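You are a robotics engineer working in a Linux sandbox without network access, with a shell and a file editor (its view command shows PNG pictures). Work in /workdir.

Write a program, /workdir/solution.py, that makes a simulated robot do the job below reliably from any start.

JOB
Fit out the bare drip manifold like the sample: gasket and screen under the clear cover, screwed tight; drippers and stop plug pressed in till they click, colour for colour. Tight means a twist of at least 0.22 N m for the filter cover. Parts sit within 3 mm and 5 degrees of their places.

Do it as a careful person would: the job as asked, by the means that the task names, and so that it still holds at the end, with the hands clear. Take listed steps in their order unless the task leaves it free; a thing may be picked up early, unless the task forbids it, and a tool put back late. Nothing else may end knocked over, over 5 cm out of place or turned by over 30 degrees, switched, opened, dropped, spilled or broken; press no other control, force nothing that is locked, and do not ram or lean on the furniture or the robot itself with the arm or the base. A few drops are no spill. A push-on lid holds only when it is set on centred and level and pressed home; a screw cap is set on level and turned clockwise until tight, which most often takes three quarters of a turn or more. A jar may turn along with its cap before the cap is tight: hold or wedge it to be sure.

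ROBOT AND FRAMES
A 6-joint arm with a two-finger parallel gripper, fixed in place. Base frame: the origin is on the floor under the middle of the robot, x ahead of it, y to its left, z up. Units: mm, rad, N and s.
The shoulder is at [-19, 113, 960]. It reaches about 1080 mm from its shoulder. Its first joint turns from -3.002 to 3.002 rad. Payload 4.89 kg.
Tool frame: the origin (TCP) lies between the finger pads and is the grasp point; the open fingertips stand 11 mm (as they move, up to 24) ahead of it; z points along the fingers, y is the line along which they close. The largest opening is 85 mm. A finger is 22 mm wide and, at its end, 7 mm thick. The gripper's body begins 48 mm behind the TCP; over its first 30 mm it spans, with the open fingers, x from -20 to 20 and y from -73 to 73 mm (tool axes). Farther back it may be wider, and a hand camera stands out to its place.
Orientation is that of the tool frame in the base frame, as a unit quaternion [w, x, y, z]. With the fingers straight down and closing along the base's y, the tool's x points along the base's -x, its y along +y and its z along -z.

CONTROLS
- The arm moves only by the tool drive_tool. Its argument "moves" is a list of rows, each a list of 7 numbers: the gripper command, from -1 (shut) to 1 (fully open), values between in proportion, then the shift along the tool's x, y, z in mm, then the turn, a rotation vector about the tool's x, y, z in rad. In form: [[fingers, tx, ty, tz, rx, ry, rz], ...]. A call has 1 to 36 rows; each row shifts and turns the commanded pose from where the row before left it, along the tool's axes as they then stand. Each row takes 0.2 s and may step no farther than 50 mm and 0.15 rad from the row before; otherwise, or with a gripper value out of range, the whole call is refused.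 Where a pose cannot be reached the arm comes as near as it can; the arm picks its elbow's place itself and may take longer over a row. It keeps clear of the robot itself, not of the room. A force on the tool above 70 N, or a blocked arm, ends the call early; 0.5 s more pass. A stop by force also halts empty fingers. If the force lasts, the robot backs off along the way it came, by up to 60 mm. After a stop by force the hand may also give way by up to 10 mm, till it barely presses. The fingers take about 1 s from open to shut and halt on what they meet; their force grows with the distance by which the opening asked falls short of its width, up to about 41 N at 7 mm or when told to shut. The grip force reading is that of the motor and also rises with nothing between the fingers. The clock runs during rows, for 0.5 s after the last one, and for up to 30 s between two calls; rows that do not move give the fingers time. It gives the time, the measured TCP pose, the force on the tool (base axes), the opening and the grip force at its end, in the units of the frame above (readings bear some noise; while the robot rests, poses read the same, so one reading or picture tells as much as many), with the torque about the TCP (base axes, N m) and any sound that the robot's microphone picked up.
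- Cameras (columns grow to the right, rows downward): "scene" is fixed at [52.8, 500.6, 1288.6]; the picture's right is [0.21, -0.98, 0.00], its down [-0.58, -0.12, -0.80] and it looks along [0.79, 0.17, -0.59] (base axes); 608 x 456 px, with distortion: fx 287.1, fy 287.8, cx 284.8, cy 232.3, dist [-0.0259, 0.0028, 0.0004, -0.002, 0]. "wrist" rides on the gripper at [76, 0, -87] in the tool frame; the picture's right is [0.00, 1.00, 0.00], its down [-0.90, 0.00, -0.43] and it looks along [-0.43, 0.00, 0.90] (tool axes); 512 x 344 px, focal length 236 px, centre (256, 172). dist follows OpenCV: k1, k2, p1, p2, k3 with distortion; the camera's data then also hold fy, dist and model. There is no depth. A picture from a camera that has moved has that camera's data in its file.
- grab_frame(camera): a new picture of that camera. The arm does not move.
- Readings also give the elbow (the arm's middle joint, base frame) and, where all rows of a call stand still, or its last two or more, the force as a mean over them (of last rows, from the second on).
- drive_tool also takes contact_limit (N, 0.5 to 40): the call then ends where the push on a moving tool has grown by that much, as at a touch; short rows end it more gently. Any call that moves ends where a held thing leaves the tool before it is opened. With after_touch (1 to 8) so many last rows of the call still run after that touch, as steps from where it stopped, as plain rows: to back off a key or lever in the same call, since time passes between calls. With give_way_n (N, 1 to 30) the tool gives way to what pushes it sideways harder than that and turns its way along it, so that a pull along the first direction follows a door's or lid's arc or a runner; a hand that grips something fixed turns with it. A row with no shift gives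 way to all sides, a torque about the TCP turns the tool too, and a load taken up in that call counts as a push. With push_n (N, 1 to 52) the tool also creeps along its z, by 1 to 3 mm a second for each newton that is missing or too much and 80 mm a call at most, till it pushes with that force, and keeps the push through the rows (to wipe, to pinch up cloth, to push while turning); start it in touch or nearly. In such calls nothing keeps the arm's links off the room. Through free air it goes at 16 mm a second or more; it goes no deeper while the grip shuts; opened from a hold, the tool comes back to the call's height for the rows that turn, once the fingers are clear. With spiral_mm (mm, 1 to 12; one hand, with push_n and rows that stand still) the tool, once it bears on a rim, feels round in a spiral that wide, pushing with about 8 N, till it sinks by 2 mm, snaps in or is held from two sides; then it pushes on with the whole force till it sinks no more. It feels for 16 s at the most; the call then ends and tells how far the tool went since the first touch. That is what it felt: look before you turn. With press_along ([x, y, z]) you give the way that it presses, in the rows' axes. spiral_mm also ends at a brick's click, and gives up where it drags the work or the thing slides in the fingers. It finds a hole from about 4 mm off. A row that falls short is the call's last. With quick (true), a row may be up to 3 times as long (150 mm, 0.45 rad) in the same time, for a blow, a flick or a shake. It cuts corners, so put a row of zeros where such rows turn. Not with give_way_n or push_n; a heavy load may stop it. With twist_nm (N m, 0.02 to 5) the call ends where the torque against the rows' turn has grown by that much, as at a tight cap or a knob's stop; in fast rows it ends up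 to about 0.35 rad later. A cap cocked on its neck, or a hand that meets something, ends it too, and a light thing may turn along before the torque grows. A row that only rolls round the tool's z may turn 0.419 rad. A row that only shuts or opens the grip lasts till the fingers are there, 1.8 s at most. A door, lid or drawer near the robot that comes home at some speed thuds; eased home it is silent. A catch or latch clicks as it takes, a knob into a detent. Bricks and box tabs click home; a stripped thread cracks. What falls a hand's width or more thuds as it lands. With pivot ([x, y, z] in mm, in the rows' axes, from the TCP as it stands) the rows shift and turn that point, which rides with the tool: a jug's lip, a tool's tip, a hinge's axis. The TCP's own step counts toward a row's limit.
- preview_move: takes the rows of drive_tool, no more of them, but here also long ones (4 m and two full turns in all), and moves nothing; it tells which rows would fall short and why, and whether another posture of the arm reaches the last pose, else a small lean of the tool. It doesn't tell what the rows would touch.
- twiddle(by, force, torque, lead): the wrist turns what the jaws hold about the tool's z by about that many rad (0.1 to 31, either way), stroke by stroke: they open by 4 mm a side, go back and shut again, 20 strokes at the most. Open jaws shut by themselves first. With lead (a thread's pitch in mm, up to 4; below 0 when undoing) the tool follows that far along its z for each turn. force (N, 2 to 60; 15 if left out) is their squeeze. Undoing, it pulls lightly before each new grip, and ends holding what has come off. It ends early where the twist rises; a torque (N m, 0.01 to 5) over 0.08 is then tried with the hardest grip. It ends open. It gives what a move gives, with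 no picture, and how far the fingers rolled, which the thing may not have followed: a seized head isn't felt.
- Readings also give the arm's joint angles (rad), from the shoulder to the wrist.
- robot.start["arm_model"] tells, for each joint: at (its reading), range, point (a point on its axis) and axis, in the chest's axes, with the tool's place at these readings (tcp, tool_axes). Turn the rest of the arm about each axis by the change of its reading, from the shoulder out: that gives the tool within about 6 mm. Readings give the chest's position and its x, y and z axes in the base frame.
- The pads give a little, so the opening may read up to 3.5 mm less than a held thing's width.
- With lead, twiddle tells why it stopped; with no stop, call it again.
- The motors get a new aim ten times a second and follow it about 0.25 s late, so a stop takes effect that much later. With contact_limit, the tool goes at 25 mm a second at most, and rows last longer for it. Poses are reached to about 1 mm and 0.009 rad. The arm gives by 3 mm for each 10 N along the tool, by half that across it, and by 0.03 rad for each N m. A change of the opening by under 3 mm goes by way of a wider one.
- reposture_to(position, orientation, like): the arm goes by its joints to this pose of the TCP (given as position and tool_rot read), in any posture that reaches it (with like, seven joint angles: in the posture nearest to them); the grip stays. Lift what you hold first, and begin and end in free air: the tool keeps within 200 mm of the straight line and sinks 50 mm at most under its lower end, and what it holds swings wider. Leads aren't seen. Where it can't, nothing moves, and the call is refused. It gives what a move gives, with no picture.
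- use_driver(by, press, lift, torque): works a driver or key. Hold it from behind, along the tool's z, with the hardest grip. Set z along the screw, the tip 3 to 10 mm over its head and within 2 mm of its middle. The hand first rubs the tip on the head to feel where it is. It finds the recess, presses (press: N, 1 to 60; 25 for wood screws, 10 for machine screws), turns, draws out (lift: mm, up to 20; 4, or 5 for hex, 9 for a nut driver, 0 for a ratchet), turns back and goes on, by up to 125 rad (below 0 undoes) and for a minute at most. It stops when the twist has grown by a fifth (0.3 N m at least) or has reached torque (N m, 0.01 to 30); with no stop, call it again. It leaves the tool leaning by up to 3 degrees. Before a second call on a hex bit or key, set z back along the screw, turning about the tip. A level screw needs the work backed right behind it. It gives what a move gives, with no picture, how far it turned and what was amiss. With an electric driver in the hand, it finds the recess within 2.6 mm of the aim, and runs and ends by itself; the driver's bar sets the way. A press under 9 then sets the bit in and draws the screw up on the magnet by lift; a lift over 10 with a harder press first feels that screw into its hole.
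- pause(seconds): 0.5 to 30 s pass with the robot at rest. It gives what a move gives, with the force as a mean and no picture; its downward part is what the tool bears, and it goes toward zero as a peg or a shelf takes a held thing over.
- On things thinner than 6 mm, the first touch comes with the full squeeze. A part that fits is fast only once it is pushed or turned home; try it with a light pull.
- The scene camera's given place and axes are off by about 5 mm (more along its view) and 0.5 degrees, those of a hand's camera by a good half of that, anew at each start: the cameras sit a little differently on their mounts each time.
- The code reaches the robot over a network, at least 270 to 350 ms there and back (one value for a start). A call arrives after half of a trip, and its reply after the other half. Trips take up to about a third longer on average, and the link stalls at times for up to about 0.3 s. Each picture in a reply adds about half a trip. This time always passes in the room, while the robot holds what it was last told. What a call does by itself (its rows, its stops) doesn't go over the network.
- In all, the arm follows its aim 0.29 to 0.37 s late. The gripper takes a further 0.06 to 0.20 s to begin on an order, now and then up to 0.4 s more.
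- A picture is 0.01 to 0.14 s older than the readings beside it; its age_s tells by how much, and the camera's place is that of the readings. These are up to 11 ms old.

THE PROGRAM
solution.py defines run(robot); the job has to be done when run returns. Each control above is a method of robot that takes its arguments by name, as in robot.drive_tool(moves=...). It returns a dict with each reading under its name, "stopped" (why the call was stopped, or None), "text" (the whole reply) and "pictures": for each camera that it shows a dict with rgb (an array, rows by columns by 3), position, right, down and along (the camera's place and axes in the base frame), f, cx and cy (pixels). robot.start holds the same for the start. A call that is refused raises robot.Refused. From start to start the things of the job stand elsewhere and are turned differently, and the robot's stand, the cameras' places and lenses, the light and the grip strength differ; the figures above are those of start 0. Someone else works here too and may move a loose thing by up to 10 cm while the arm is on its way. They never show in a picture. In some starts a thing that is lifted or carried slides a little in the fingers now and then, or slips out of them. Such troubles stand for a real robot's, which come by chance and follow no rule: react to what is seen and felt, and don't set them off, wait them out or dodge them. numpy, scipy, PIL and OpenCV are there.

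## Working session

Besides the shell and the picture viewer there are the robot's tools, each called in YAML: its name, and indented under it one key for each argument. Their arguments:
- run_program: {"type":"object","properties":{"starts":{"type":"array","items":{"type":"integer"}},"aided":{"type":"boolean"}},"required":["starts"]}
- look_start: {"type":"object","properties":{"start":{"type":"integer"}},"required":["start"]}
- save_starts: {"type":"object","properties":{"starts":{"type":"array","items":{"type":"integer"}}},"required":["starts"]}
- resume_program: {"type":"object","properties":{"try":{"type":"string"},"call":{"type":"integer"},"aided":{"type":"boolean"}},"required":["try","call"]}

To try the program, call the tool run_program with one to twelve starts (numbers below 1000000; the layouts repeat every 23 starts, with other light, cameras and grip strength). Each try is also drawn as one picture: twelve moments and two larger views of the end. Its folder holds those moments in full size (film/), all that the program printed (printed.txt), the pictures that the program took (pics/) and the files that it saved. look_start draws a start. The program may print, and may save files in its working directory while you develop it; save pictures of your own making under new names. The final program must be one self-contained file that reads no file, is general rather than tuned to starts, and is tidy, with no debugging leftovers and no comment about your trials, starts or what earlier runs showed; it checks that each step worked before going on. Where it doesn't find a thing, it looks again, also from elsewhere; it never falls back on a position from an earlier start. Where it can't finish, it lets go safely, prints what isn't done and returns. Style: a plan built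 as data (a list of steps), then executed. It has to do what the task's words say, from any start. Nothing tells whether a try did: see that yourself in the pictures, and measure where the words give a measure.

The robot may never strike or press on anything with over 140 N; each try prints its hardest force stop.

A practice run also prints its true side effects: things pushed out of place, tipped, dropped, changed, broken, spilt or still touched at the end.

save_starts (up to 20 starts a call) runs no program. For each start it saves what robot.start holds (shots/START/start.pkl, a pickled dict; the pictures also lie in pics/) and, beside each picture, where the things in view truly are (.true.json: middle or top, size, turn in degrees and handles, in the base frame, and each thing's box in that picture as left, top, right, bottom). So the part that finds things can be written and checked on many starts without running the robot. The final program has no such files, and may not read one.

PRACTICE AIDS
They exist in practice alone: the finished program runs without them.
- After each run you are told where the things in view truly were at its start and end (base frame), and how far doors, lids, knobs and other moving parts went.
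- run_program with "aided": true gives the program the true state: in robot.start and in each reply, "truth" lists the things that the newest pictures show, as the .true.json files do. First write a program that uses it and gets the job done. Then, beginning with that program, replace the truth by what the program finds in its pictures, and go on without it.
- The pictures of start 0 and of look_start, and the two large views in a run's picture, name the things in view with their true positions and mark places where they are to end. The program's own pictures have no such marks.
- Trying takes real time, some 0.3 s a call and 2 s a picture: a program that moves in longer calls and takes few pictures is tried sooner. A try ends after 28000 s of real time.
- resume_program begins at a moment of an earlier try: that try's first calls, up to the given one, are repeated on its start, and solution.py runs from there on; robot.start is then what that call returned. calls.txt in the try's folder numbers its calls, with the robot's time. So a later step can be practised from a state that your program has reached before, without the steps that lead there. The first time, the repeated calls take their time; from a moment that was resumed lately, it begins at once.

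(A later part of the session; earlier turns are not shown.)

```bash
cd /workdir; cat src/p0_base.py src/p1_cam.py src/p2_fit.py
```

```text
"""Fits out a bare drip manifold like the sample beside it.

Units are mm, rad and N; places are in the robot's base frame.
"""
from dataclasses import dataclass
from functools import cache, partial

import cv2
import numpy as np
from scipy import ndimage
from scipy.optimize import least_squares
from scipy.spatial import cKDTree
from scipy.spatial.transform import Rotation

UP, UPRIGHT = np.array([0.0, 0.0, 1.0]), np.eye(3)

# The manifold: heights over the table, lengths from the filter's axis along the row of ports.
USUAL_TABLE = 740.0
PORTS = 56.0 + 24.0 * np.arange(7)
PORT_RADIUS, DECK = 3.3, 33.8
BORE_RADIUS, NECK_RADIUS, NECK_TOP, HOUSING_RADIUS = 11.25, 18.0, 49.0, 27.7
BASE_SPAN, BASE_HALF_WIDTH, BASE_TOP = (-33.5, 213.3), 34.7, 11.0
BAR_END, BAR_HALF_WIDTH, INLET_END, INLET_TOP = 211.8, 13.0, 42.0, 30.0
THREAD_PITCH, TIGHTENING_TORQUE = 2.0, 0.3  # the torque is in N m; 0.22 counts as tight

# The hand's camera, in the tool frame.
CAMERA_AT = np.array([76.0, 0.0, -87.0])
CAMERA_AXES = np.array([[0.0, 1.0, 0.0], [-0.9023, 0.0, -0.4311], [-0.4311, 0.0, 0.9023]]).T
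LINE_OF_SIGHT = np.array([-0.267, 0.0, 0.964])  # through the part of the picture that the fingers never hide

# The arm.
SHOULDER = np.array([60.0, 0.0, 960.0])
TOOL_LENGTH, WRIST_OFFSET, WRIST_LINK, LONGEST_STRETCH, ROLL_LIMIT = 242.0, 134.0, 100.0, 806.0, 3.0
WIDE_OPEN = 85.0
HEADROOM = 112.0  # over the table: clear of all that stands round the work


class Setback(Exception):
    """A step has not worked; it may be tried afresh."""


# ---------------------------------------------------------------- geometry

def unit(v):
    return v / np.linalg.norm(v, axis=-1, keepdims=True)


def heading(yaw):
    return np.array([np.cos(yaw), np.sin(yaw), 0.0])


def bearing(v):
    return np.arctan2(v[1], v[0])


def wrap(angle):
    return (angle + np.pi) % (2 * np.pi) - np.pi


def turned(rotvec):
    return Rotation.from_rotvec(rotvec).as_matrix()


def flat_distance(a, b):
    return np.linalg.norm((np.asarray(a)[..., :2] - np.asarray(b)[..., :2]), axis=-1)


def at_height(point, z):
    return np.array([point[0], point[1], z])


def tool_axes(yaw, pitch):
    """Fingers down, the camera behind them as seen along yaw; pitch lifts the camera over the fingers."""
    c, s, cp, sp = np.cos(yaw), np.sin(yaw), np.cos(pitch), np.sin(pitch)
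    return np.array([[-c * cp, -s, -c * sp], [-s * cp, c, -s * sp], [sp, 0.0, -cp]])


def yaw_and_pitch(axes):
    return np.arctan2(-axes[0, 1], axes[1, 1]), np.arctan2(axes[2, 0], -axes[2, 2])


def circle(centre, radius, count=32):
    """Points round a level circle, and its tangents there."""
    angles = np.arange(count) * 2 * np.pi / count
    outward = np.c_[np.cos(angles), np.sin(angles), np.zeros(count)]
    return centre + radius * outward, np.cross(UP, outward)


@dataclass
class Frame:
    """Where a manifold stands: the foot of its filter's axis, and the way to its ports."""
    origin: np.ndarray
    yaw: float

    @property
    def pose(self):
        return self.origin, np.array([heading(self.yaw), heading(self.yaw + np.pi / 2), UP]).T

    def at(self, along, left=0.0, up=0.0):
        return self.origin + np.stack(np.broadcast_arrays(along, left, up), -1) @ self.pose[1].T

    def local(self, points):
        return (points - self.origin) @ self.pose[1]


# ---------------------------------------------------------------- pictures

class View:
    """A picture and its camera. mount is the shift and the turn that correct the camera's given place."""

    def __init__(self, picture, mount=None, opening=None):
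        self.rgb = np.asarray(picture["rgb"], np.float32)
        self.size = np.array(self.rgb.shape[1::-1])
        left, _, right = np.linalg.svd(np.array([picture[k] for k in ("right", "down", "along")]).T)
        self.given_axes, self.given_place = left @ right, np.array(picture["position"], float)
        self.focal = np.array([picture["f"], picture.get("fy", picture["f"])])
        self.centre = np.array([picture["cx"], picture["cy"]]) - 0.5
        self.distortion = picture.get("dist")
        self.hidden = np.zeros(self.rgb.shape[:2], bool) if opening is None else self.finger_mask(opening)
        self.correct(np.zeros(6) if mount is None else mount)
        self.grain = cache(lambda: edge_grain(self.rgb))

    def correct(self, mount):
        self.place = self.given_place + self.given_axes @ mount[:3]
        self.axes = self.given_axes @ turned(mount[3:])

    def finger_mask(self, opening):
        mask = np.zeros(self.rgb.shape[:2], np.uint8)
        gap, top = 0.95 * opening - 8, np.interp(opening, [16, 51, 85], [176, 180, 192])
        for side in (-1, 1):
            outline = [(gap, top), (gap + 42, top), (gap + 95, 245), (gap + 190, 285), (260, 300), (260, 400),
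                       (0, 400), (0, 318), (gap + 22, 318), (gap + 22, 275), (gap, 250)]
            cv2.fillPoly(mask, [np.int32([(self.centre[0] + side * u, v) for u, v in outline])], 1)
        return mask.astype(bool)

    def hide(self, points):
        """Leaves out the part of the picture that a solid with these corners fills."""
        mask = np.zeros(self.rgb.shape[:2], np.uint8)
        cv2.fillConvexPoly(mask, cv2.convexHull(np.int32(np.clip(self.project(points), -2000, 2000))), 1)
        self.hidden |= ndimage.binary_dilation(mask, iterations=4)

    def project(self, points):
        local = (points - self.place) @ self.axes
        xy = local[..., :2] / np.maximum(local[..., 2:], 1e-3)
        if self.distortion is not None:
            r2 = np.minimum((xy ** 2).sum(-1, keepdims=True), 4.0)
            xy = xy * (1 + self.distortion[0] * r2 + self.distortion[1] * r2 ** 2)
        return xy * self.focal + self.centre

    def on_plane(self, pixels, z):
        xy = (pixels - self.centre) / self.focal
        rays = np.concatenate([xy, np.ones_like(xy[..., :1])], -1) @ self.axes.T
        return self.place + rays * (z - self.place[2]) / rays[..., 2:]

    def shows(self, pixels, margin=2):
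        inside = ((pixels >= margin) & (pixels < self.size - 1 - margin)).all(-1)
        index = np.where(inside[..., None], pixels, 0).astype(int)
        return inside & ~self.hidden[index[..., 1], index[..., 0]]

    def sample(self, pixels, image=None):
        image = self.rgb if image is None else image
        grid = np.clip(pixels, -10, 5000).astype(np.float32).reshape(-1, 2)
        count = len(grid)
        grid = np.resize(grid, (count // 256 + 1, 256, 2))
        values = cv2.remap(image, grid, None, cv2.INTER_LINEAR, borderMode=cv2.BORDER_REPLICATE)
        return values.reshape(-1, *image.shape[2:])[:count].reshape(*pixels.shape[:-1], *image.shape[2:])

    def colours(self, points):
        """The colours that the picture has at these places, and whether it shows them."""
        pixels = self.project(points)
        return self.sample(pixels), self.shows(pixels)


def edge_grain(rgb):
    """The direction of the edge at each pixel as the cosine and sine of twice its normal's angle; 0 where plain."""
    smooth = cv2.GaussianBlur(np.sqrt(rgb + 8), (0, 0), 0.7)
    gx, gy = (cv2.Sobel(smooth, -1, *order, scale=1 / 8) for order in ((1, 0), (0, 1)))
    energy = (gx * gx + gy * gy).sum(-1) + 0.3 ** 2
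    return np.stack([(gx * gx - gy * gy).sum(-1) / energy, 2 * (gx * gy).sum(-1) / energy], -1)


def level_grid(centre, half, step, z):
    """A square of points at height z."""
    ticks = np.arange(-half, half + step / 2, step)
    x, y = np.meshgrid(centre[0] + ticks, centre[1] + ticks)
    return np.stack([x, y, np.full_like(x, z)], -1)


def hue_saturation_value(rgb):
    hsv = cv2.cvtColor(np.asarray(rgb, np.float32).reshape(-1, 1, 3), cv2.COLOR_RGB2HSV)
    return np.moveaxis(hsv.reshape(np.shape(rgb)), -1, 0)


def is_wood(rgb):
    hue, saturation, value = hue_saturation_value(rgb)
    return (hue > 14) & (hue < 46) & (saturation > 0.42) & (value > 70)


def peaks(score, spacing, count):
    """Indices of the highest local maxima, the best first."""
    found = np.argwhere((score == ndimage.maximum_filter(score, spacing)) & (score > 0))
    return [tuple(i) for i in found[np.argsort(-score[tuple(found.T)])[:count]]]


def likely_spots(view, hand):
    """Dark patches on wood within reach, as the fixed camera shows them; those near the hand come first."""
    grid = level_grid((0, 0), 1200, 8, USUAL_TABLE + 15)
    rgb, shown = view.colours(grid)
    wood = is_wood(rgb) & shown
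    dark = shown & ~wood & (rgb.max(-1) < 0.55 * np.median(rgb[wood].max(-1) if wood.any() else 200))
    share = lambda mask, mm: ndimage.gaussian_filter(mask.astype(float), mm / 8)
    score = np.minimum(share(dark, 60), 0.4) * share(wood, 130) / (share(shown, 130) + 0.1)
    score *= np.abs(flat_distance(grid, SHOULDER) - 750) < 200
    score *= np.exp(-wrap(np.arctan2(grid[..., 1], grid[..., 0]) - bearing(hand)) ** 2 / 2)
    return [grid[i] for i in peaks(score, 31, 3)]


# ---------------------------------------------------------------- outlines and their fit to pictures

def segment(a, b, count):
    """Points along a line, and its tangents there."""
    a, b = np.array(a, float), np.array(b, float)
    return a + (np.arange(count)[:, None] + 0.5) / count * (b - a), np.tile(unit(b - a), (count, 1))


def joined(curves):
    return tuple(np.vstack(arrays) for arrays in zip(*curves))


def behind(points, eye, drums):
    """Which points are hidden from eye by drums (radius, bottom, top) that stand round the frame's z."""
    rays, hidden = eye - points, np.zeros(len(points), bool)
    nearest = -(points[:, :2] * rays[:, :2]).sum(1) / ((rays[:, :2] ** 2).sum(1) + 1e-9)
    for radius, bottom, top in drums:
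        ends = (np.array([[bottom + 0.3], [top - 0.3]]) - points[:, 2]) / (rays[:, 2] + 1e-9)
        first, last = np.sort(np.clip(ends, 0, 1), axis=0)
        passing = points + np.clip(nearest, first, last)[:, None] * rays
        hidden |= (last > first) & (np.hypot(passing[:, 0], passing[:, 1]) < radius - 0.3)
    return hidden


def edges_near(view, points, tangents, reach):
    """The picture's edges within reach pixels of an outline: their pixels, normals and whether there is one."""
    pixels = view.project(points)
    along = view.project(points + 0.1 * tangents) - pixels
    along /= np.linalg.norm(along, axis=1, keepdims=True) + 1e-9
    normals = along[:, ::-1] * [1, -1]
    steps = np.arange(-reach - 1.5, reach + 1.6, 0.25)
    profile = np.mean([view.sample(pixels[:, None] + steps[:, None] * normals[:, None] + k * along[:, None])
                       for k in (-0.7, 0, 0.7)], axis=0)
    slope = np.linalg.norm(ndimage.gaussian_filter1d(profile, 2, axis=1, order=1), axis=2) * 4
    clear = slope > 2.0 + 0.025 * profile.mean(2)
    crest = clear & (slope >= np.roll(slope, 1, 1)) & (slope > np.roll(slope, -1, 1)) & (np.abs(steps) <= reach)
    best = (crest * np.sqrt(slope) * np.exp(-(steps / reach) ** 2)).argmax(1)
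    before, top, after = (slope[np.arange(len(best)), best + k] for k in (-1, 0, 1))
    offset = steps[best] + 0.125 * (after - before) / np.maximum(2 * top - before - after, 1e-6)
    return pixels + offset[:, None] * normals, normals, crest.any(1) & view.shows(pixels)


def seen_outline(view, outline, origin, axes):
    """What the view can show of a thing's outline, in the thing's own frame."""
    points, tangents = outline((view.place - origin) @ axes)
    shown = view.shows(view.project(origin + points @ axes.T))
    return points[shown], tangents[shown]


def fit_outline(views, outline, pose, start, stiffness, reaches=(3.5, 2.0, 1.5)):
    """Varies x till the outline at pose(x) lies on the pictures' edges; also gives the share of it that does.

    stiffness holds each number of x to its start, in pixels for each of its units.
    """
    x = start = np.array(start, float)
    stiffness = np.asarray(stiffness, float)
    for reach in reaches:
        (origin, axes), matches, total = pose(x), [], 0
        for view in views:
            points, tangents = seen_outline(view, outline, origin, axes)
            if len(points):
                pixels, normals, found = edges_near(view, origin + points @ axes.T, tangents @ axes.T, reach)
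                matches.append((view, points[found], pixels[found], normals[found]))
                total += len(points)
        if not matches:
            return x, 0.0

        def misses(y):
            origin, axes = pose(y)
            return np.concatenate([((view.project(origin + points @ axes.T) - pixels) * normals).sum(1)
                                   for view, points, pixels, normals in matches])

        x = least_squares(lambda y: np.r_[misses(y), (y - start) * stiffness], x, loss="cauchy",
                          f_scale=0.25 * reach, x_scale="jac", max_nfev=12).x
    return x, (np.abs(misses(x)) < 0.8).sum() / max(total, 20)


def edge_agreement(views, outline, origin, axes, shifts):
    """For each shift, how well the pictures' edges run along the outline; 1 at best."""
    score, count = np.zeros(len(shifts)), 0
    for view in views:
        points, tangents = seen_outline(view, outline, origin, axes)
        points, tangents = origin + points @ axes.T, tangents @ axes.T
        along = view.project(points + 0.1 * tangents) - view.project(points)
        angle = 2 * np.arctan2(along[:, 1], along[:, 0]) + np.pi
        pixels = view.project(points + shifts[:, None])
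        grain = view.sample(pixels, view.grain())
        score += ((grain[..., 0] * np.cos(angle) + grain[..., 1] * np.sin(angle)) * view.shows(pixels)).sum(1)
        count += len(points)
    return score / max(count, 20)


def best_shift(views, outline, origin, axes, span):
    """The level shift, up to span each way, that lays the outline on the most edges."""
    shifts = level_grid((0, 0), span, 1.0, 0.0).reshape(-1, 3)
    return shifts[np.argmax(edge_agreement(views, outline, origin, axes, shifts) - 1e-4 * np.linalg.norm(shifts, axis=1))]


def ring_score(views, grid, radii):
    """For each point of a level grid, how well edges run round it at these radii in all views; 1 at best."""
    step = grid[0, 1, 0] - grid[0, 0, 0]
    total, count = 0.0, 0.0
    for view in views:
        rgb, shown = view.colours(grid)
        shown = ndimage.binary_erosion(shown, iterations=2)
        total, count = total + edge_grain(rgb) * shown[..., None], count + shown
    total /= np.maximum(count, min(len(views), 2))[..., None]
    ring = level_grid((0, 0), step * np.ceil(max(radii) / step + 2), step, 0.0)
    weight = sum(np.exp(-((np.hypot(ring[..., 0], ring[..., 1]) - radius) / step) ** 2) for radius in radii)
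    angle = 2 * np.arctan2(ring[..., 1], ring[..., 0])
    return sum(cv2.filter2D(total[..., k], -1, weight * wave(angle) / weight.sum())
               for k, wave in enumerate((np.cos, np.sin)))


# ---------------------------------------------------------------- the manifolds in pictures

def manifold_outline(eye, fitted=()):
    """The edges of a manifold that show from eye, in its frame; fitted lists the shapes on it and their feet."""
    (near, far), wide, bar = BASE_SPAN, BASE_HALF_WIDTH, BAR_HALF_WIDTH
    curves = [circle([along, 0, DECK], PORT_RADIUS, 14) for along in PORTS]
    curves += [circle([0, 0, z], r) for r, z in ((BORE_RADIUS, NECK_TOP), (NECK_RADIUS, NECK_TOP), (HOUSING_RADIUS, DECK))]
    curves += [segment([35, v, DECK], [BAR_END, v, DECK], 22) for v in (-bar, bar)]
    curves += [segment([BAR_END, -bar, DECK], [BAR_END, bar, DECK], 8)]
    for v in (-wide, wide):
        z = BASE_TOP * ((eye[1] - v) * v < 0)
        curves.append(segment([near, v, z], [far, v, z], 30))
    for u in (near, far):
        z = BASE_TOP * ((eye[0] - u) * u < 0)
        curves.append(segment([u, -wide, z], [u, wide, z], 12))
    for shape, foot in fitted:
        points, tangents = shape.outline(eye - foot)
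        curves.append((points + foot, tangents))
    points, tangents = joined(curves)
    hidden = behind(points, eye, [(HOUSING_RADIUS, 0, DECK), (NECK_RADIUS, 0, NECK_TOP)])
    for shape, foot in fitted:
        hidden |= behind(points - foot, eye - foot, shape.drums + shape.blurred)
    for z in (14.0, 23.0, DECK - 1):
        u, v, _ = (points + (eye - points) * (z - points[:, 2:]) / (eye[2] - points[:, 2:])).T
        hidden |= (np.abs(v) < bar + 1) & (u > 0) & (u < far + 1) & (points[:, 2] < z)
    return points[~hidden], tangents[~hidden]


def fit_manifold(views, frame, fitted=(), span=0.0, pivot=90.0, yaw_stiffness=3.0):
    """The manifold's place near the given one, and the share of its outline that the pictures bear out."""
    def placed(x):
        return Frame(at_height(x[:2], frame.origin[2]) - pivot * heading(x[2]), x[2])

    outline = partial(manifold_outline, fitted=fitted)
    start = frame.at(pivot) + (best_shift(views, outline, *frame.pose, span) if span else 0)
    x, share = fit_outline(views, outline, lambda x: placed(x).pose, [*start[:2], frame.yaw], [0.05, 0.05, yaw_stiffness])
    return placed(x), share


def dark_bars(view, table):
    """The middles of long dark things that lie on wood."""
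    grid = level_grid(view.on_plane(view.centre, table), 700, 5, table + 15)
    rgb, shown = view.colours(grid)
    wood = is_wood(rgb) & shown
    if wood.mean() < 0.005:
        return []
    dark = shown & ~is_wood(rgb) & (rgb.max(-1) < 0.65 * np.median(rgb[wood].max(-1)))
    patch = level_grid((0, 0), 170, 5, 0.0)
    score = 0.0
    for yaw in np.radians(np.arange(0, 180, 12)):
        u, v, _ = np.abs(np.moveaxis(Frame(np.zeros(3), yaw).local(patch), -1, 0))
        inside, around = (u < 120) & (v < 30), (u < 155) & (v < 62) & ((u > 132) | (v > 42))
        share = lambda mask, area: (cv2.filter2D(np.float32(mask), -1, area / area.sum()) /
                                    np.maximum(cv2.filter2D(np.float32(shown), -1, area / area.sum()), 0.7))
        score = np.maximum(score, share(dark, inside) ** 2 * np.minimum(share(wood, around), 0.6))
    return [grid[i] for i in peaks(score - 0.12, 41, 2)]


def holes(view, around, z):
    """The middles of port-sized dark spots at height z."""
    grid = level_grid(around, 230, 0.8, z)
    rgb, shown = view.colours(grid)
    light = cv2.GaussianBlur(np.log(rgb.mean(-1) + 12), (0, 0), 1.6)
    rim = np.round(circle(np.zeros(3), 7.5, 12)[0][:, :2]).astype(int)
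    depth = np.min([np.roll(light, step, (0, 1)) for step in rim], axis=0) - light
    return np.reshape([grid[i] for i in peaks((depth - 0.15) * shown, 11, 60)], (-1, 3))


def rows_of_seven(points, slack):
    """Yields the indices of seven points that are lined up like ports, in both directions."""
    if len(points) < len(PORTS):
        return
    tree, length = cKDTree(points[:, :2]), PORTS[-1] - PORTS[0]
    for first, last in np.argwhere(np.abs(flat_distance(points[:, None], points) - length) < slack * length):
        off, index = tree.query(np.linspace(points[first, :2], points[last, :2], len(PORTS)))
        if off.max() < 2.5:
            yield index


def frame_of_row(points, table):
    yaw = bearing(points[-1] - points[0])
    return Frame(at_height(points.mean(0) - PORTS.mean() * heading(yaw), table), yaw)


def right_way_round(views, frame):
    """How much darker it is round the filter than beyond the last port."""
    def dark_share(along):
        dark = []
        for view in views:
            rgb, shown = view.colours(frame.at(*np.meshgrid(along, np.linspace(-28, 28, 9)), BASE_TOP))
            dark += list((~is_wood(rgb) & (rgb.max(-1) < 150))[shown])
        return np.mean(dark) if len(dark) > 10 else 0.5

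    return dark_share(np.linspace(-28, 30, 9)) - dark_share(np.linspace(228, 285, 9))


def find_bare_manifold(view, around, table):
    """The manifold with seven empty ports; their spacing in the picture tells its height."""
    points, fits = holes(view, around, table + DECK), []
    for index in rows_of_seven(points, 0.12):
        row = points[index]
        row = view.place + (row - view.place) * (PORTS[-1] - PORTS[0]) / flat_distance(row[0], row[-1])
        fits.append(fit_manifold([view], frame_of_row(row, row[0, 2] - DECK)))
    frame, share = max(fits, key=lambda fit: fit[1] + right_way_round([view], fit[0]), default=(None, 0.0))
    return frame if share > 0.5 else None


def calibrate(views, frame):
    """The camera's true mount and the manifold's true place, from several views of it."""
    found = [(view, find_bare_manifold(view, frame.at(100), frame.origin[2])) for view in views]
    found = [(view, own) for view, own in found if own and flat_distance(own.origin, frame.origin) < 22]
    if len(found) < 4:
        raise Setback("too few views show the bare manifold")
    marks = ([0, 0, 0, PORTS[0], PORTS[-1], 200, 200], [-30, 0, 30, 0, 0, -30, 30], [11, 49, 11, 34, 34, 11, 11])
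    seen = [(view, view.project(own.at(*marks))) for view, own in found]
    stiffness = [0.05] * 3 + [25] * 3 + [0.001] * 4

    def placed(x):
        for view, _ in seen:
            view.correct(x[:6])
        return Frame(x[6:9], x[9])

    def misses(x):
        points = placed(x).at(*marks)
        return np.concatenate([(view.project(points) - pixels).ravel() for view, pixels in seen])

    start = np.r_[np.zeros(6), frame.origin, frame.yaw]
    x = least_squares(lambda x: np.r_[misses(x), (x - start) * stiffness], start, loss="soft_l1", x_scale="jac").x
    x, share = fit_outline([view for view, _ in seen], manifold_outline, lambda x: placed(x).pose, x, stiffness)
    if share < 0.5:
        raise Setback("the views of the manifold do not agree")
    return x[:6], Frame(x[6:9], x[9])
```

```bash
cd /workdir; cat src/p3_parts.py src/p4_arm.py
```

```text
# ---------------------------------------------------------------- the parts

@dataclass(frozen=True)
class Shape:
    """A round part. Heights count from its foot; drums are (radius, bottom, top), rims (radius, height)."""
    drums: tuple
    rims: tuple = ()
    blurred: tuple = ()  # drums that hide what is behind them but have no sharp outline
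    clear: tuple = ()  # drums that can be seen through

    solids = property(lambda self: self.drums + self.blurred + self.clear)
    radius = property(lambda self: self.drums[0][0])
    height = property(lambda self: max(top for _, _, top in self.solids))
    face = property(lambda self: self.drums[0][2])  # the height of the face that shows its colour

    def outline(self, eye):
        """The edges that show from eye, in the part's frame."""
        curves, off_axis = [], max(np.hypot(*eye[:2]), 1e-6)
        for radius, bottom, top in self.drums:
            for z, open_to_view in ((bottom, eye[2] < bottom), (top, eye[2] > top)):
                points, tangents = circle([0, 0, z], radius, int(16 + radius))
                facing = open_to_view | (points[:, :2] @ eye[:2] > radius ** 2)
                curves.append((points[facing], tangents[facing]))
            if off_axis > radius + 0.2 * abs(eye[2]):
                for side in (-1, 1):
                    foot = radius * heading(bearing(eye) + side * np.arccos(radius / off_axis))
                    curves.append(segment(foot + bottom * UP, foot + top * UP, int(1 + (top - bottom) / 4)))
        curves += [circle([0, 0, z], radius, int(16 + radius)) for radius, z in self.rims if (eye[2] > z) == (z > 0)]
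        points, tangents = joined(curves)
        hidden = behind(points, eye, self.drums + self.blurred)
        return points[~hidden], tangents[~hidden]

    def surface(self, foot):
        return np.vstack([circle(foot + z * UP, radius, 16)[0] for radius, *ends in self.solids for z in ends])


@dataclass(frozen=True)
class Kind:
    """What the eye and the hand have to know of a part. Its foot's heights count from the table."""
    shape: Shape
    face_edges: tuple  # radii
    face_middle: float  # the radius at which its colour is read
    stands: tuple  # heights of its foot when it is loose
    entry: float  # the height of its foot when it meets the manifold
    landing: float  # the height of its foot when the hand can let go
    seat: float  # the height of its foot when it is home
    fingertips: float  # how far over its foot the fingers end
    width: float  # the opening that reads when it is held
    opening: float  # the opening that goes round it

    def foot_in_hand(self, pitch):
        """Where its foot is in the tool frame when it is held upright with the tool at this pitch."""
        lowest_corner = np.array([-11.0 * np.sign(pitch), 0.0, fingertip(self.width)])
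        aside = np.sign(pitch) * (11 * np.cos(pitch) - min(10 * abs(np.tan(pitch)), 3.0))
        return lowest_corner + np.array([-aside, 0.0, -self.fingertips]) @ tool_axes(0.0, pitch)


GASKET = Kind(Shape(((25.5, 0, 4),), rims=((18.75, 4),)), (18.75, 25.5), 22.0,
              stands=(12, 0), entry=NECK_TOP, landing=37.0, seat=34.0, fingertips=-2.0, width=50.9, opening=66.0)
SCREEN = Kind(Shape(((10.5, 0, 58),), rims=((7.85, 58), (7.85, 0))), (7.85, 10.5), 9.2,
              stands=(0,), entry=NECK_TOP, landing=34.0, seat=34.0, fingertips=38.0, width=20.0, opening=38.0)
COVER = Kind(Shape(((24.3, 0, 14),), rims=((18.5, 14),), clear=((22.0, 14, 60),)), (18.5, 24.3), 21.5,
             stands=(0,), entry=NECK_TOP, landing=43.0, seat=38.0, fingertips=33.0, width=43.6, opening=64.0)
PRESS_IN = Kind(Shape(((7.7, 10, 24),), blurred=((3.0, 24, 36), (3.0, 0, 10))), (7.7,), 5.3,
                stands=(0, 4), entry=DECK, landing=24.0, seat=24.0, fingertips=12.5, width=15.5, opening=28.0)


def shade(rgb):
    """A colour as a point: its hue and saturation in the unit disc, and a little of its brightness."""
    hue, saturation, value = hue_saturation_value(rgb)
    return np.stack([saturation * np.cos(np.radians(hue)), saturation * np.sin(np.radians(hue)), value / 600], -1)


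ORANGE, LIGHT_BLUE, DARK_GREY = shade([225, 115, 65]), shade([95, 150, 162]), shade([98, 100, 106])


@dataclass(eq=False)
class Part:
    name: str
    kind: Kind
    along: float  # where it belongs on the manifold
    shade: np.ndarray
    foot: np.ndarray = None  # where it stands, while it is loose and that is known
    last_seen: np.ndarray = None
    fitted: bool = False

    seat = property(lambda self: np.array([self.along, 0.0, self.kind.seat]))


def ring_colour(views, centre, radius):
    """The colour that the views mostly show round a level circle."""
    points, colours = circle(centre, radius, 16)[0], []
    for view in views:
        rgb, shown = view.colours(points)
        if shown.mean() > 0.6:
            colours.append(np.median(rgb[shown], axis=0))
    return np.median(colours, axis=0) if colours else np.zeros(3)


def shade_at(views, kind, foot):
    return shade(ring_colour(views, foot + kind.shape.face * UP, kind.face_middle))


def ring_candidates(views, around, half, z, radii, count):
    grid = level_grid(around, half, 1.2, z)
    return np.reshape([grid[i] for i in peaks(ring_score(views, grid, radii) - 0.2, 9, count)], (-1, 3))


def fit_upright(views, kind, foot, rise_stiffness=0.05):
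    """The foot of an upright part near the given place, and the share of its outline that the pictures bear out."""
    return fit_outline(views, kind.shape.outline, lambda x: (x, UPRIGHT), foot, [0.05, 0.05, rise_stiffness])


def colour_agreement(view, part, foot, axes, shifts):
    """For each shift, how much of the part's face, and of a short part's side, shows the part's colour; 1 at best."""
    shape, eye = part.kind.shape, (view.place - foot) @ axes
    radius, bottom, top = shape.drums[0]
    points = [circle(top * UP, max(radius - 1.2, part.kind.face_middle), 16)[0]] if eye[2] > top else []
    for z in (bottom + 1, top - 1) if top - bottom < 20 else (top - 1,):
        side = circle(z * UP, radius, 32)[0]
        points.append(side[side[:, :2] @ unit(eye[:2]) > 0.55 * radius])
    rgb, shown = view.colours(foot + np.vstack(points) @ axes.T + shifts[:, None])
    return (np.exp(-((shade(rgb) - part.shade) ** 2).sum(-1) / 0.3 ** 2) * shown).mean(1)


def fit_near(view, part, foot, shifts):
    """The foot of an upright part that lies off the given place by about one of the shifts, and the share borne out."""
    outline = part.kind.shape.outline
    score = edge_agreement([view], outline, foot, UPRIGHT, shifts) - 0.005 * np.linalg.norm(shifts, axis=1)
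    score += (part.kind is not COVER) * colour_agreement(view, part, foot, UPRIGHT, shifts)
    return fit_outline([view], outline, lambda x: (x, UPRIGHT), foot + shifts[score.argmax()], [0.3, 0.3, 20], (2.0, 1.5))


def roundness(views, kind, foot):
    """How well edges run round the face of an upright part at this place; 1 at best."""
    score = ring_score(views, level_grid(foot, 36, 1.2, foot[2] + kind.shape.face), kind.face_edges)
    return score[29:32, 29:32].max()


def standing_parts(views, kind, around, half, table):
    """Yields the foot of all that stands like a loose part of this kind, and how sure that is."""
    levels = [np.mean(kind.stands)] if np.ptp(kind.stands) < 5 else kind.stands
    faces = [ring_candidates(views, around, half, table + level + kind.shape.face, kind.face_edges,
                             36 if kind is PRESS_IN else 6) for level in levels]
    for face in np.vstack(faces):
        foot, share = fit_upright(views, kind, face - kind.shape.face * UP)
        stand = min(kind.stands, key=lambda height: abs(table + height - foot[2]))
        if share > 0.45 and abs(table + stand - foot[2]) < 3.5:
            foot, share = fit_upright(views, kind, at_height(foot, table + stand), rise_stiffness=20)
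            sureness = (share + roundness(views, kind, foot)) / 2
            if sureness > 0.55:
                yield foot, sureness


# ---------------------------------------------------------------- room for the hand

def clutter_heights(views, grid):
    """How high things may stand on the table: as high as no view shows its wood through them."""
    def counts(z):
        looks = [view.colours(grid + z * UP) for view in views]
        return sum(is_wood(rgb) & shown for rgb, shown in looks), sum(shown for _, shown in looks)

    wood, shown = counts(0)
    sure = ndimage.binary_opening((wood >= 2) & (wood > 0.6 * shown), iterations=2)
    table, heights = np.zeros(wood.shape, np.uint8), np.zeros(wood.shape)
    if sure.any():
        cv2.fillConvexPoly(table, cv2.convexHull(np.int32(np.argwhere(sure)[:, ::-1])), 1)
    covered = ndimage.binary_opening((table > 0) & (shown > 0) & (wood == 0), iterations=4)
    covered = ndimage.distance_transform_edt(~covered) < 9
    for z in range(10, 100, 10):
        wood, shown = counts(z)
        heights[ndimage.binary_opening(covered & (shown > 0) & (wood == 0), iterations=2)] = z + 5
    return heights


def assembly_heights(grid, frame, shapes):
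    """The heights of a manifold and of the shapes that stand at the given feet in its frame."""
    local = frame.local(grid)
    u, v = local[..., 0], local[..., 1]
    layers = [BASE_TOP * ((u > BASE_SPAN[0]) & (u < BASE_SPAN[1]) & (np.abs(v) < BASE_HALF_WIDTH)),
              DECK * ((u > 0) & (u < BAR_END) & (np.abs(v) < BAR_HALF_WIDTH)),
              DECK * (np.hypot(u, v) < HOUSING_RADIUS), NECK_TOP * (np.hypot(u, v) < NECK_RADIUS),
              INLET_TOP * ((np.abs(u) < 6) & (v > 0) & (v < INLET_END))]
    for shape, foot in shapes:
        spread = flat_distance(local, foot)
        layers += [(foot[2] + top) * (spread < radius) for radius, _, top in shape.solids]
    return np.max(layers, axis=0)


class Relief:
    """Heights on a level grid, and how near points come to them."""

    def __init__(self, grid, heights):
        self.corner, self.step = grid[0, 0], grid[0, 1, 0] - grid[0, 0, 0]
        distance = lambda mask: np.minimum(cv2.distanceTransform(np.uint8(mask), cv2.DIST_L2, 5), 100)
        self.gaps = self.step * np.stack([distance(heights <= z) - distance(heights > z) for z in range(0, 112, 2)])

    def crowding(self, points):
        """Next to 0 where the points stay clear, 1 where one touches, more the deeper it goes."""
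        x, y, z = np.moveaxis((points - self.corner) / [self.step, self.step, 2], -1, 0)
        gap = ndimage.map_coordinates(self.gaps, [np.floor(z), y, x], order=1, mode="nearest").min(-1) - 1
        return np.exp(-np.maximum(gap, 0) / 4) - np.minimum(gap, 0) / 3

# ---------------------------------------------------------------- the arm

def posture(place, axes):
    """How far the arm is stretched at this pose, and the angle of its last joint."""
    wrist = place - TOOL_LENGTH * axes[:, 2] - SHOULDER
    swing = bearing(wrist) - np.arcsin(min(WRIST_OFFSET / np.hypot(*wrist[:2]), 1.0))
    side = heading(swing + np.pi / 2)
    ahead = unit(np.cross(axes[:, 2], side))
    stretch = np.linalg.norm(wrist - WRIST_OFFSET * side - WRIST_LINK * ahead)
    return stretch, np.arctan2(axes[:, 1] @ ahead, -axes[:, 0] @ ahead)


def reachable(place, axes):
    stretch, roll = posture(place, axes)
    return 220 < stretch < LONGEST_STRETCH and abs(roll) < ROLL_LIMIT - 0.04


def fingertip(opening):
    """How far the fingertips stand ahead of the tool's origin."""
    return np.interp(opening, [16, 30, 51, 66, 85], [24.0, 23.4, 21.0, 17.7, 11.0])


def hand_points(opening):
    """Points on the outside of the hand, in the tool frame."""
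    tip, half = fingertip(opening), opening / 2
    sections = [(tip, 11, half, half + 7.5), (tip - 10, 11, half, half + 7.5), (tip - 20, 11, half, half + 14),
                (tip - 37, 16, half, half + 33), (tip - 58, 20, half, max(half + 33, 62)),
                (-48, 20, 0, 62), (-78, 38, 0, 62)]
    points = [(x, side * y, z) for z, wide, inner, outer in sections for side in (-1, 1)
              for x in np.linspace(-wide, wide, 7) for y in np.linspace(inner, outer, 2 + int((outer - inner) / 8))]
    camera = [circle(CAMERA_AT + z * UP, np.sqrt(32 ** 2 - z ** 2), count=16)[0] for z in (0, 16, 27, 31)]
    return np.vstack([points, *camera])


def hand_depth(axes, opening):
    """How far the hand reaches below the tool's origin."""
    return -(hand_points(opening) @ axes[2]).min()


class Arm:
    def __init__(self, robot):
        self.robot, self.state = robot, robot.start
        self.opening = WIDE_OPEN
        self.sounds = []

    place = property(lambda self: np.array(self.state["position"], float))
    axes = property(lambda self: Rotation.from_quat(np.roll(self.state["tool_rot"], -1)).as_matrix())
    width = property(lambda self: self.state["gripper_width"])
    force = property(lambda self: np.array(self.state.get("mean force", self.state["force"]), float))

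    def call(self, control, **arguments):
        """Works a control; gives the reason why it stopped early, if it did."""
        try:
            self.state = getattr(self.robot, control)(**arguments)
        except self.robot.Refused as refusal:
            raise Setback(f"{control} was refused: {refusal}") from refusal
        if self.state.get("heard"):
            self.sounds.append(str(self.state["heard"]))
        return self.state["stopped"]

    def row(self, shift=(0, 0, 0), turn=(0, 0, 0)):
        return [float(v) for v in (2 * self.opening / WIDE_OPEN - 1, *shift, *turn)]

    def follow(self, poses, pace=45.0, **options):
        """Drives through the poses in straight lines."""
        rows, place, axes = [], self.place, self.axes
        for goal, goal_axes in poses:
            turn = Rotation.from_matrix(axes.T @ goal_axes).as_rotvec()
            count = int(max(np.linalg.norm(goal - place) / pace, np.linalg.norm(turn) / 0.145)) + 1
            rows += [self.row((axes @ turned(turn * i / count)).T @ (goal - place) / count, turn / count)
                     for i in range(count)]
            place, axes = goal, goal_axes
        for i in range(0, len(rows), 36):
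            stopped = self.call("drive_tool", moves=rows[i:i + 36], **options)
            if stopped:
                return stopped
        return None

    def move(self, place, axes=None, **options):
        return self.follow([(place, self.axes if axes is None else axes)], **options)

    def settle(self, place, axes, tolerance=0.6):
        """Corrects the pose till it is as near as asked, as near as it gets, or the hand touches something."""
        for attempt in range(6):
            near = flat_distance(self.place, place) < tolerance + 0.1 * attempt and abs(self.place[2] - place[2]) < 1.5
            if near or self.move(place, axes, pace=4.0, contact_limit=6):
                break

    def grip(self, opening):
        self.opening = min(opening, WIDE_OPEN)
        self.call("drive_tool", moves=[self.row()])

    def route(self, goal, axes, floor):
        """Poses from here to the goal with the tool's origin over floor(axes), within reach and the roll's range."""
        start = at_height(self.place, max(self.place[2], floor(self.axes)))
        goal = at_height(goal, max(goal[2], floor(axes)))
        (yaw, pitch), (goal_yaw, goal_pitch) = yaw_and_pitch(self.axes), yaw_and_pitch(axes)
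        swing = wrap(bearing(goal - SHOULDER) - bearing(start - SHOULDER))
        turn = swing + posture(start, self.axes)[1] - posture(goal, axes)[1]
        turn += wrap(goal_yaw - yaw - turn)
        radii = [flat_distance(p, SHOULDER) for p in (start, goal)]
        for pull_in in (0, 40, 80, 120, 170, 230):
            count = 1 + int(max((np.linalg.norm(goal - start) + 3 * pull_in) / 40,
                                np.hypot(turn, goal_pitch - pitch) / 0.14))
            poses = []
            for t in np.arange(1, count + 1) / count:
                radius = np.interp(t, [0, 1], radii) - pull_in * np.sin(np.pi * t) ** 0.7
                place = SHOULDER + radius * heading(bearing(start - SHOULDER) + t * swing)
                tool = tool_axes(yaw + t * turn, pitch + t * (goal_pitch - pitch))
                poses.append((at_height(place, max(start[2] + t * (goal[2] - start[2]), floor(tool))), tool))
            if max(posture(*pose)[0] for pose in poses) < LONGEST_STRETCH + 4:
                break
        return ([(start, self.axes)] if start[2] > self.place[2] + 2 else []) + poses
```

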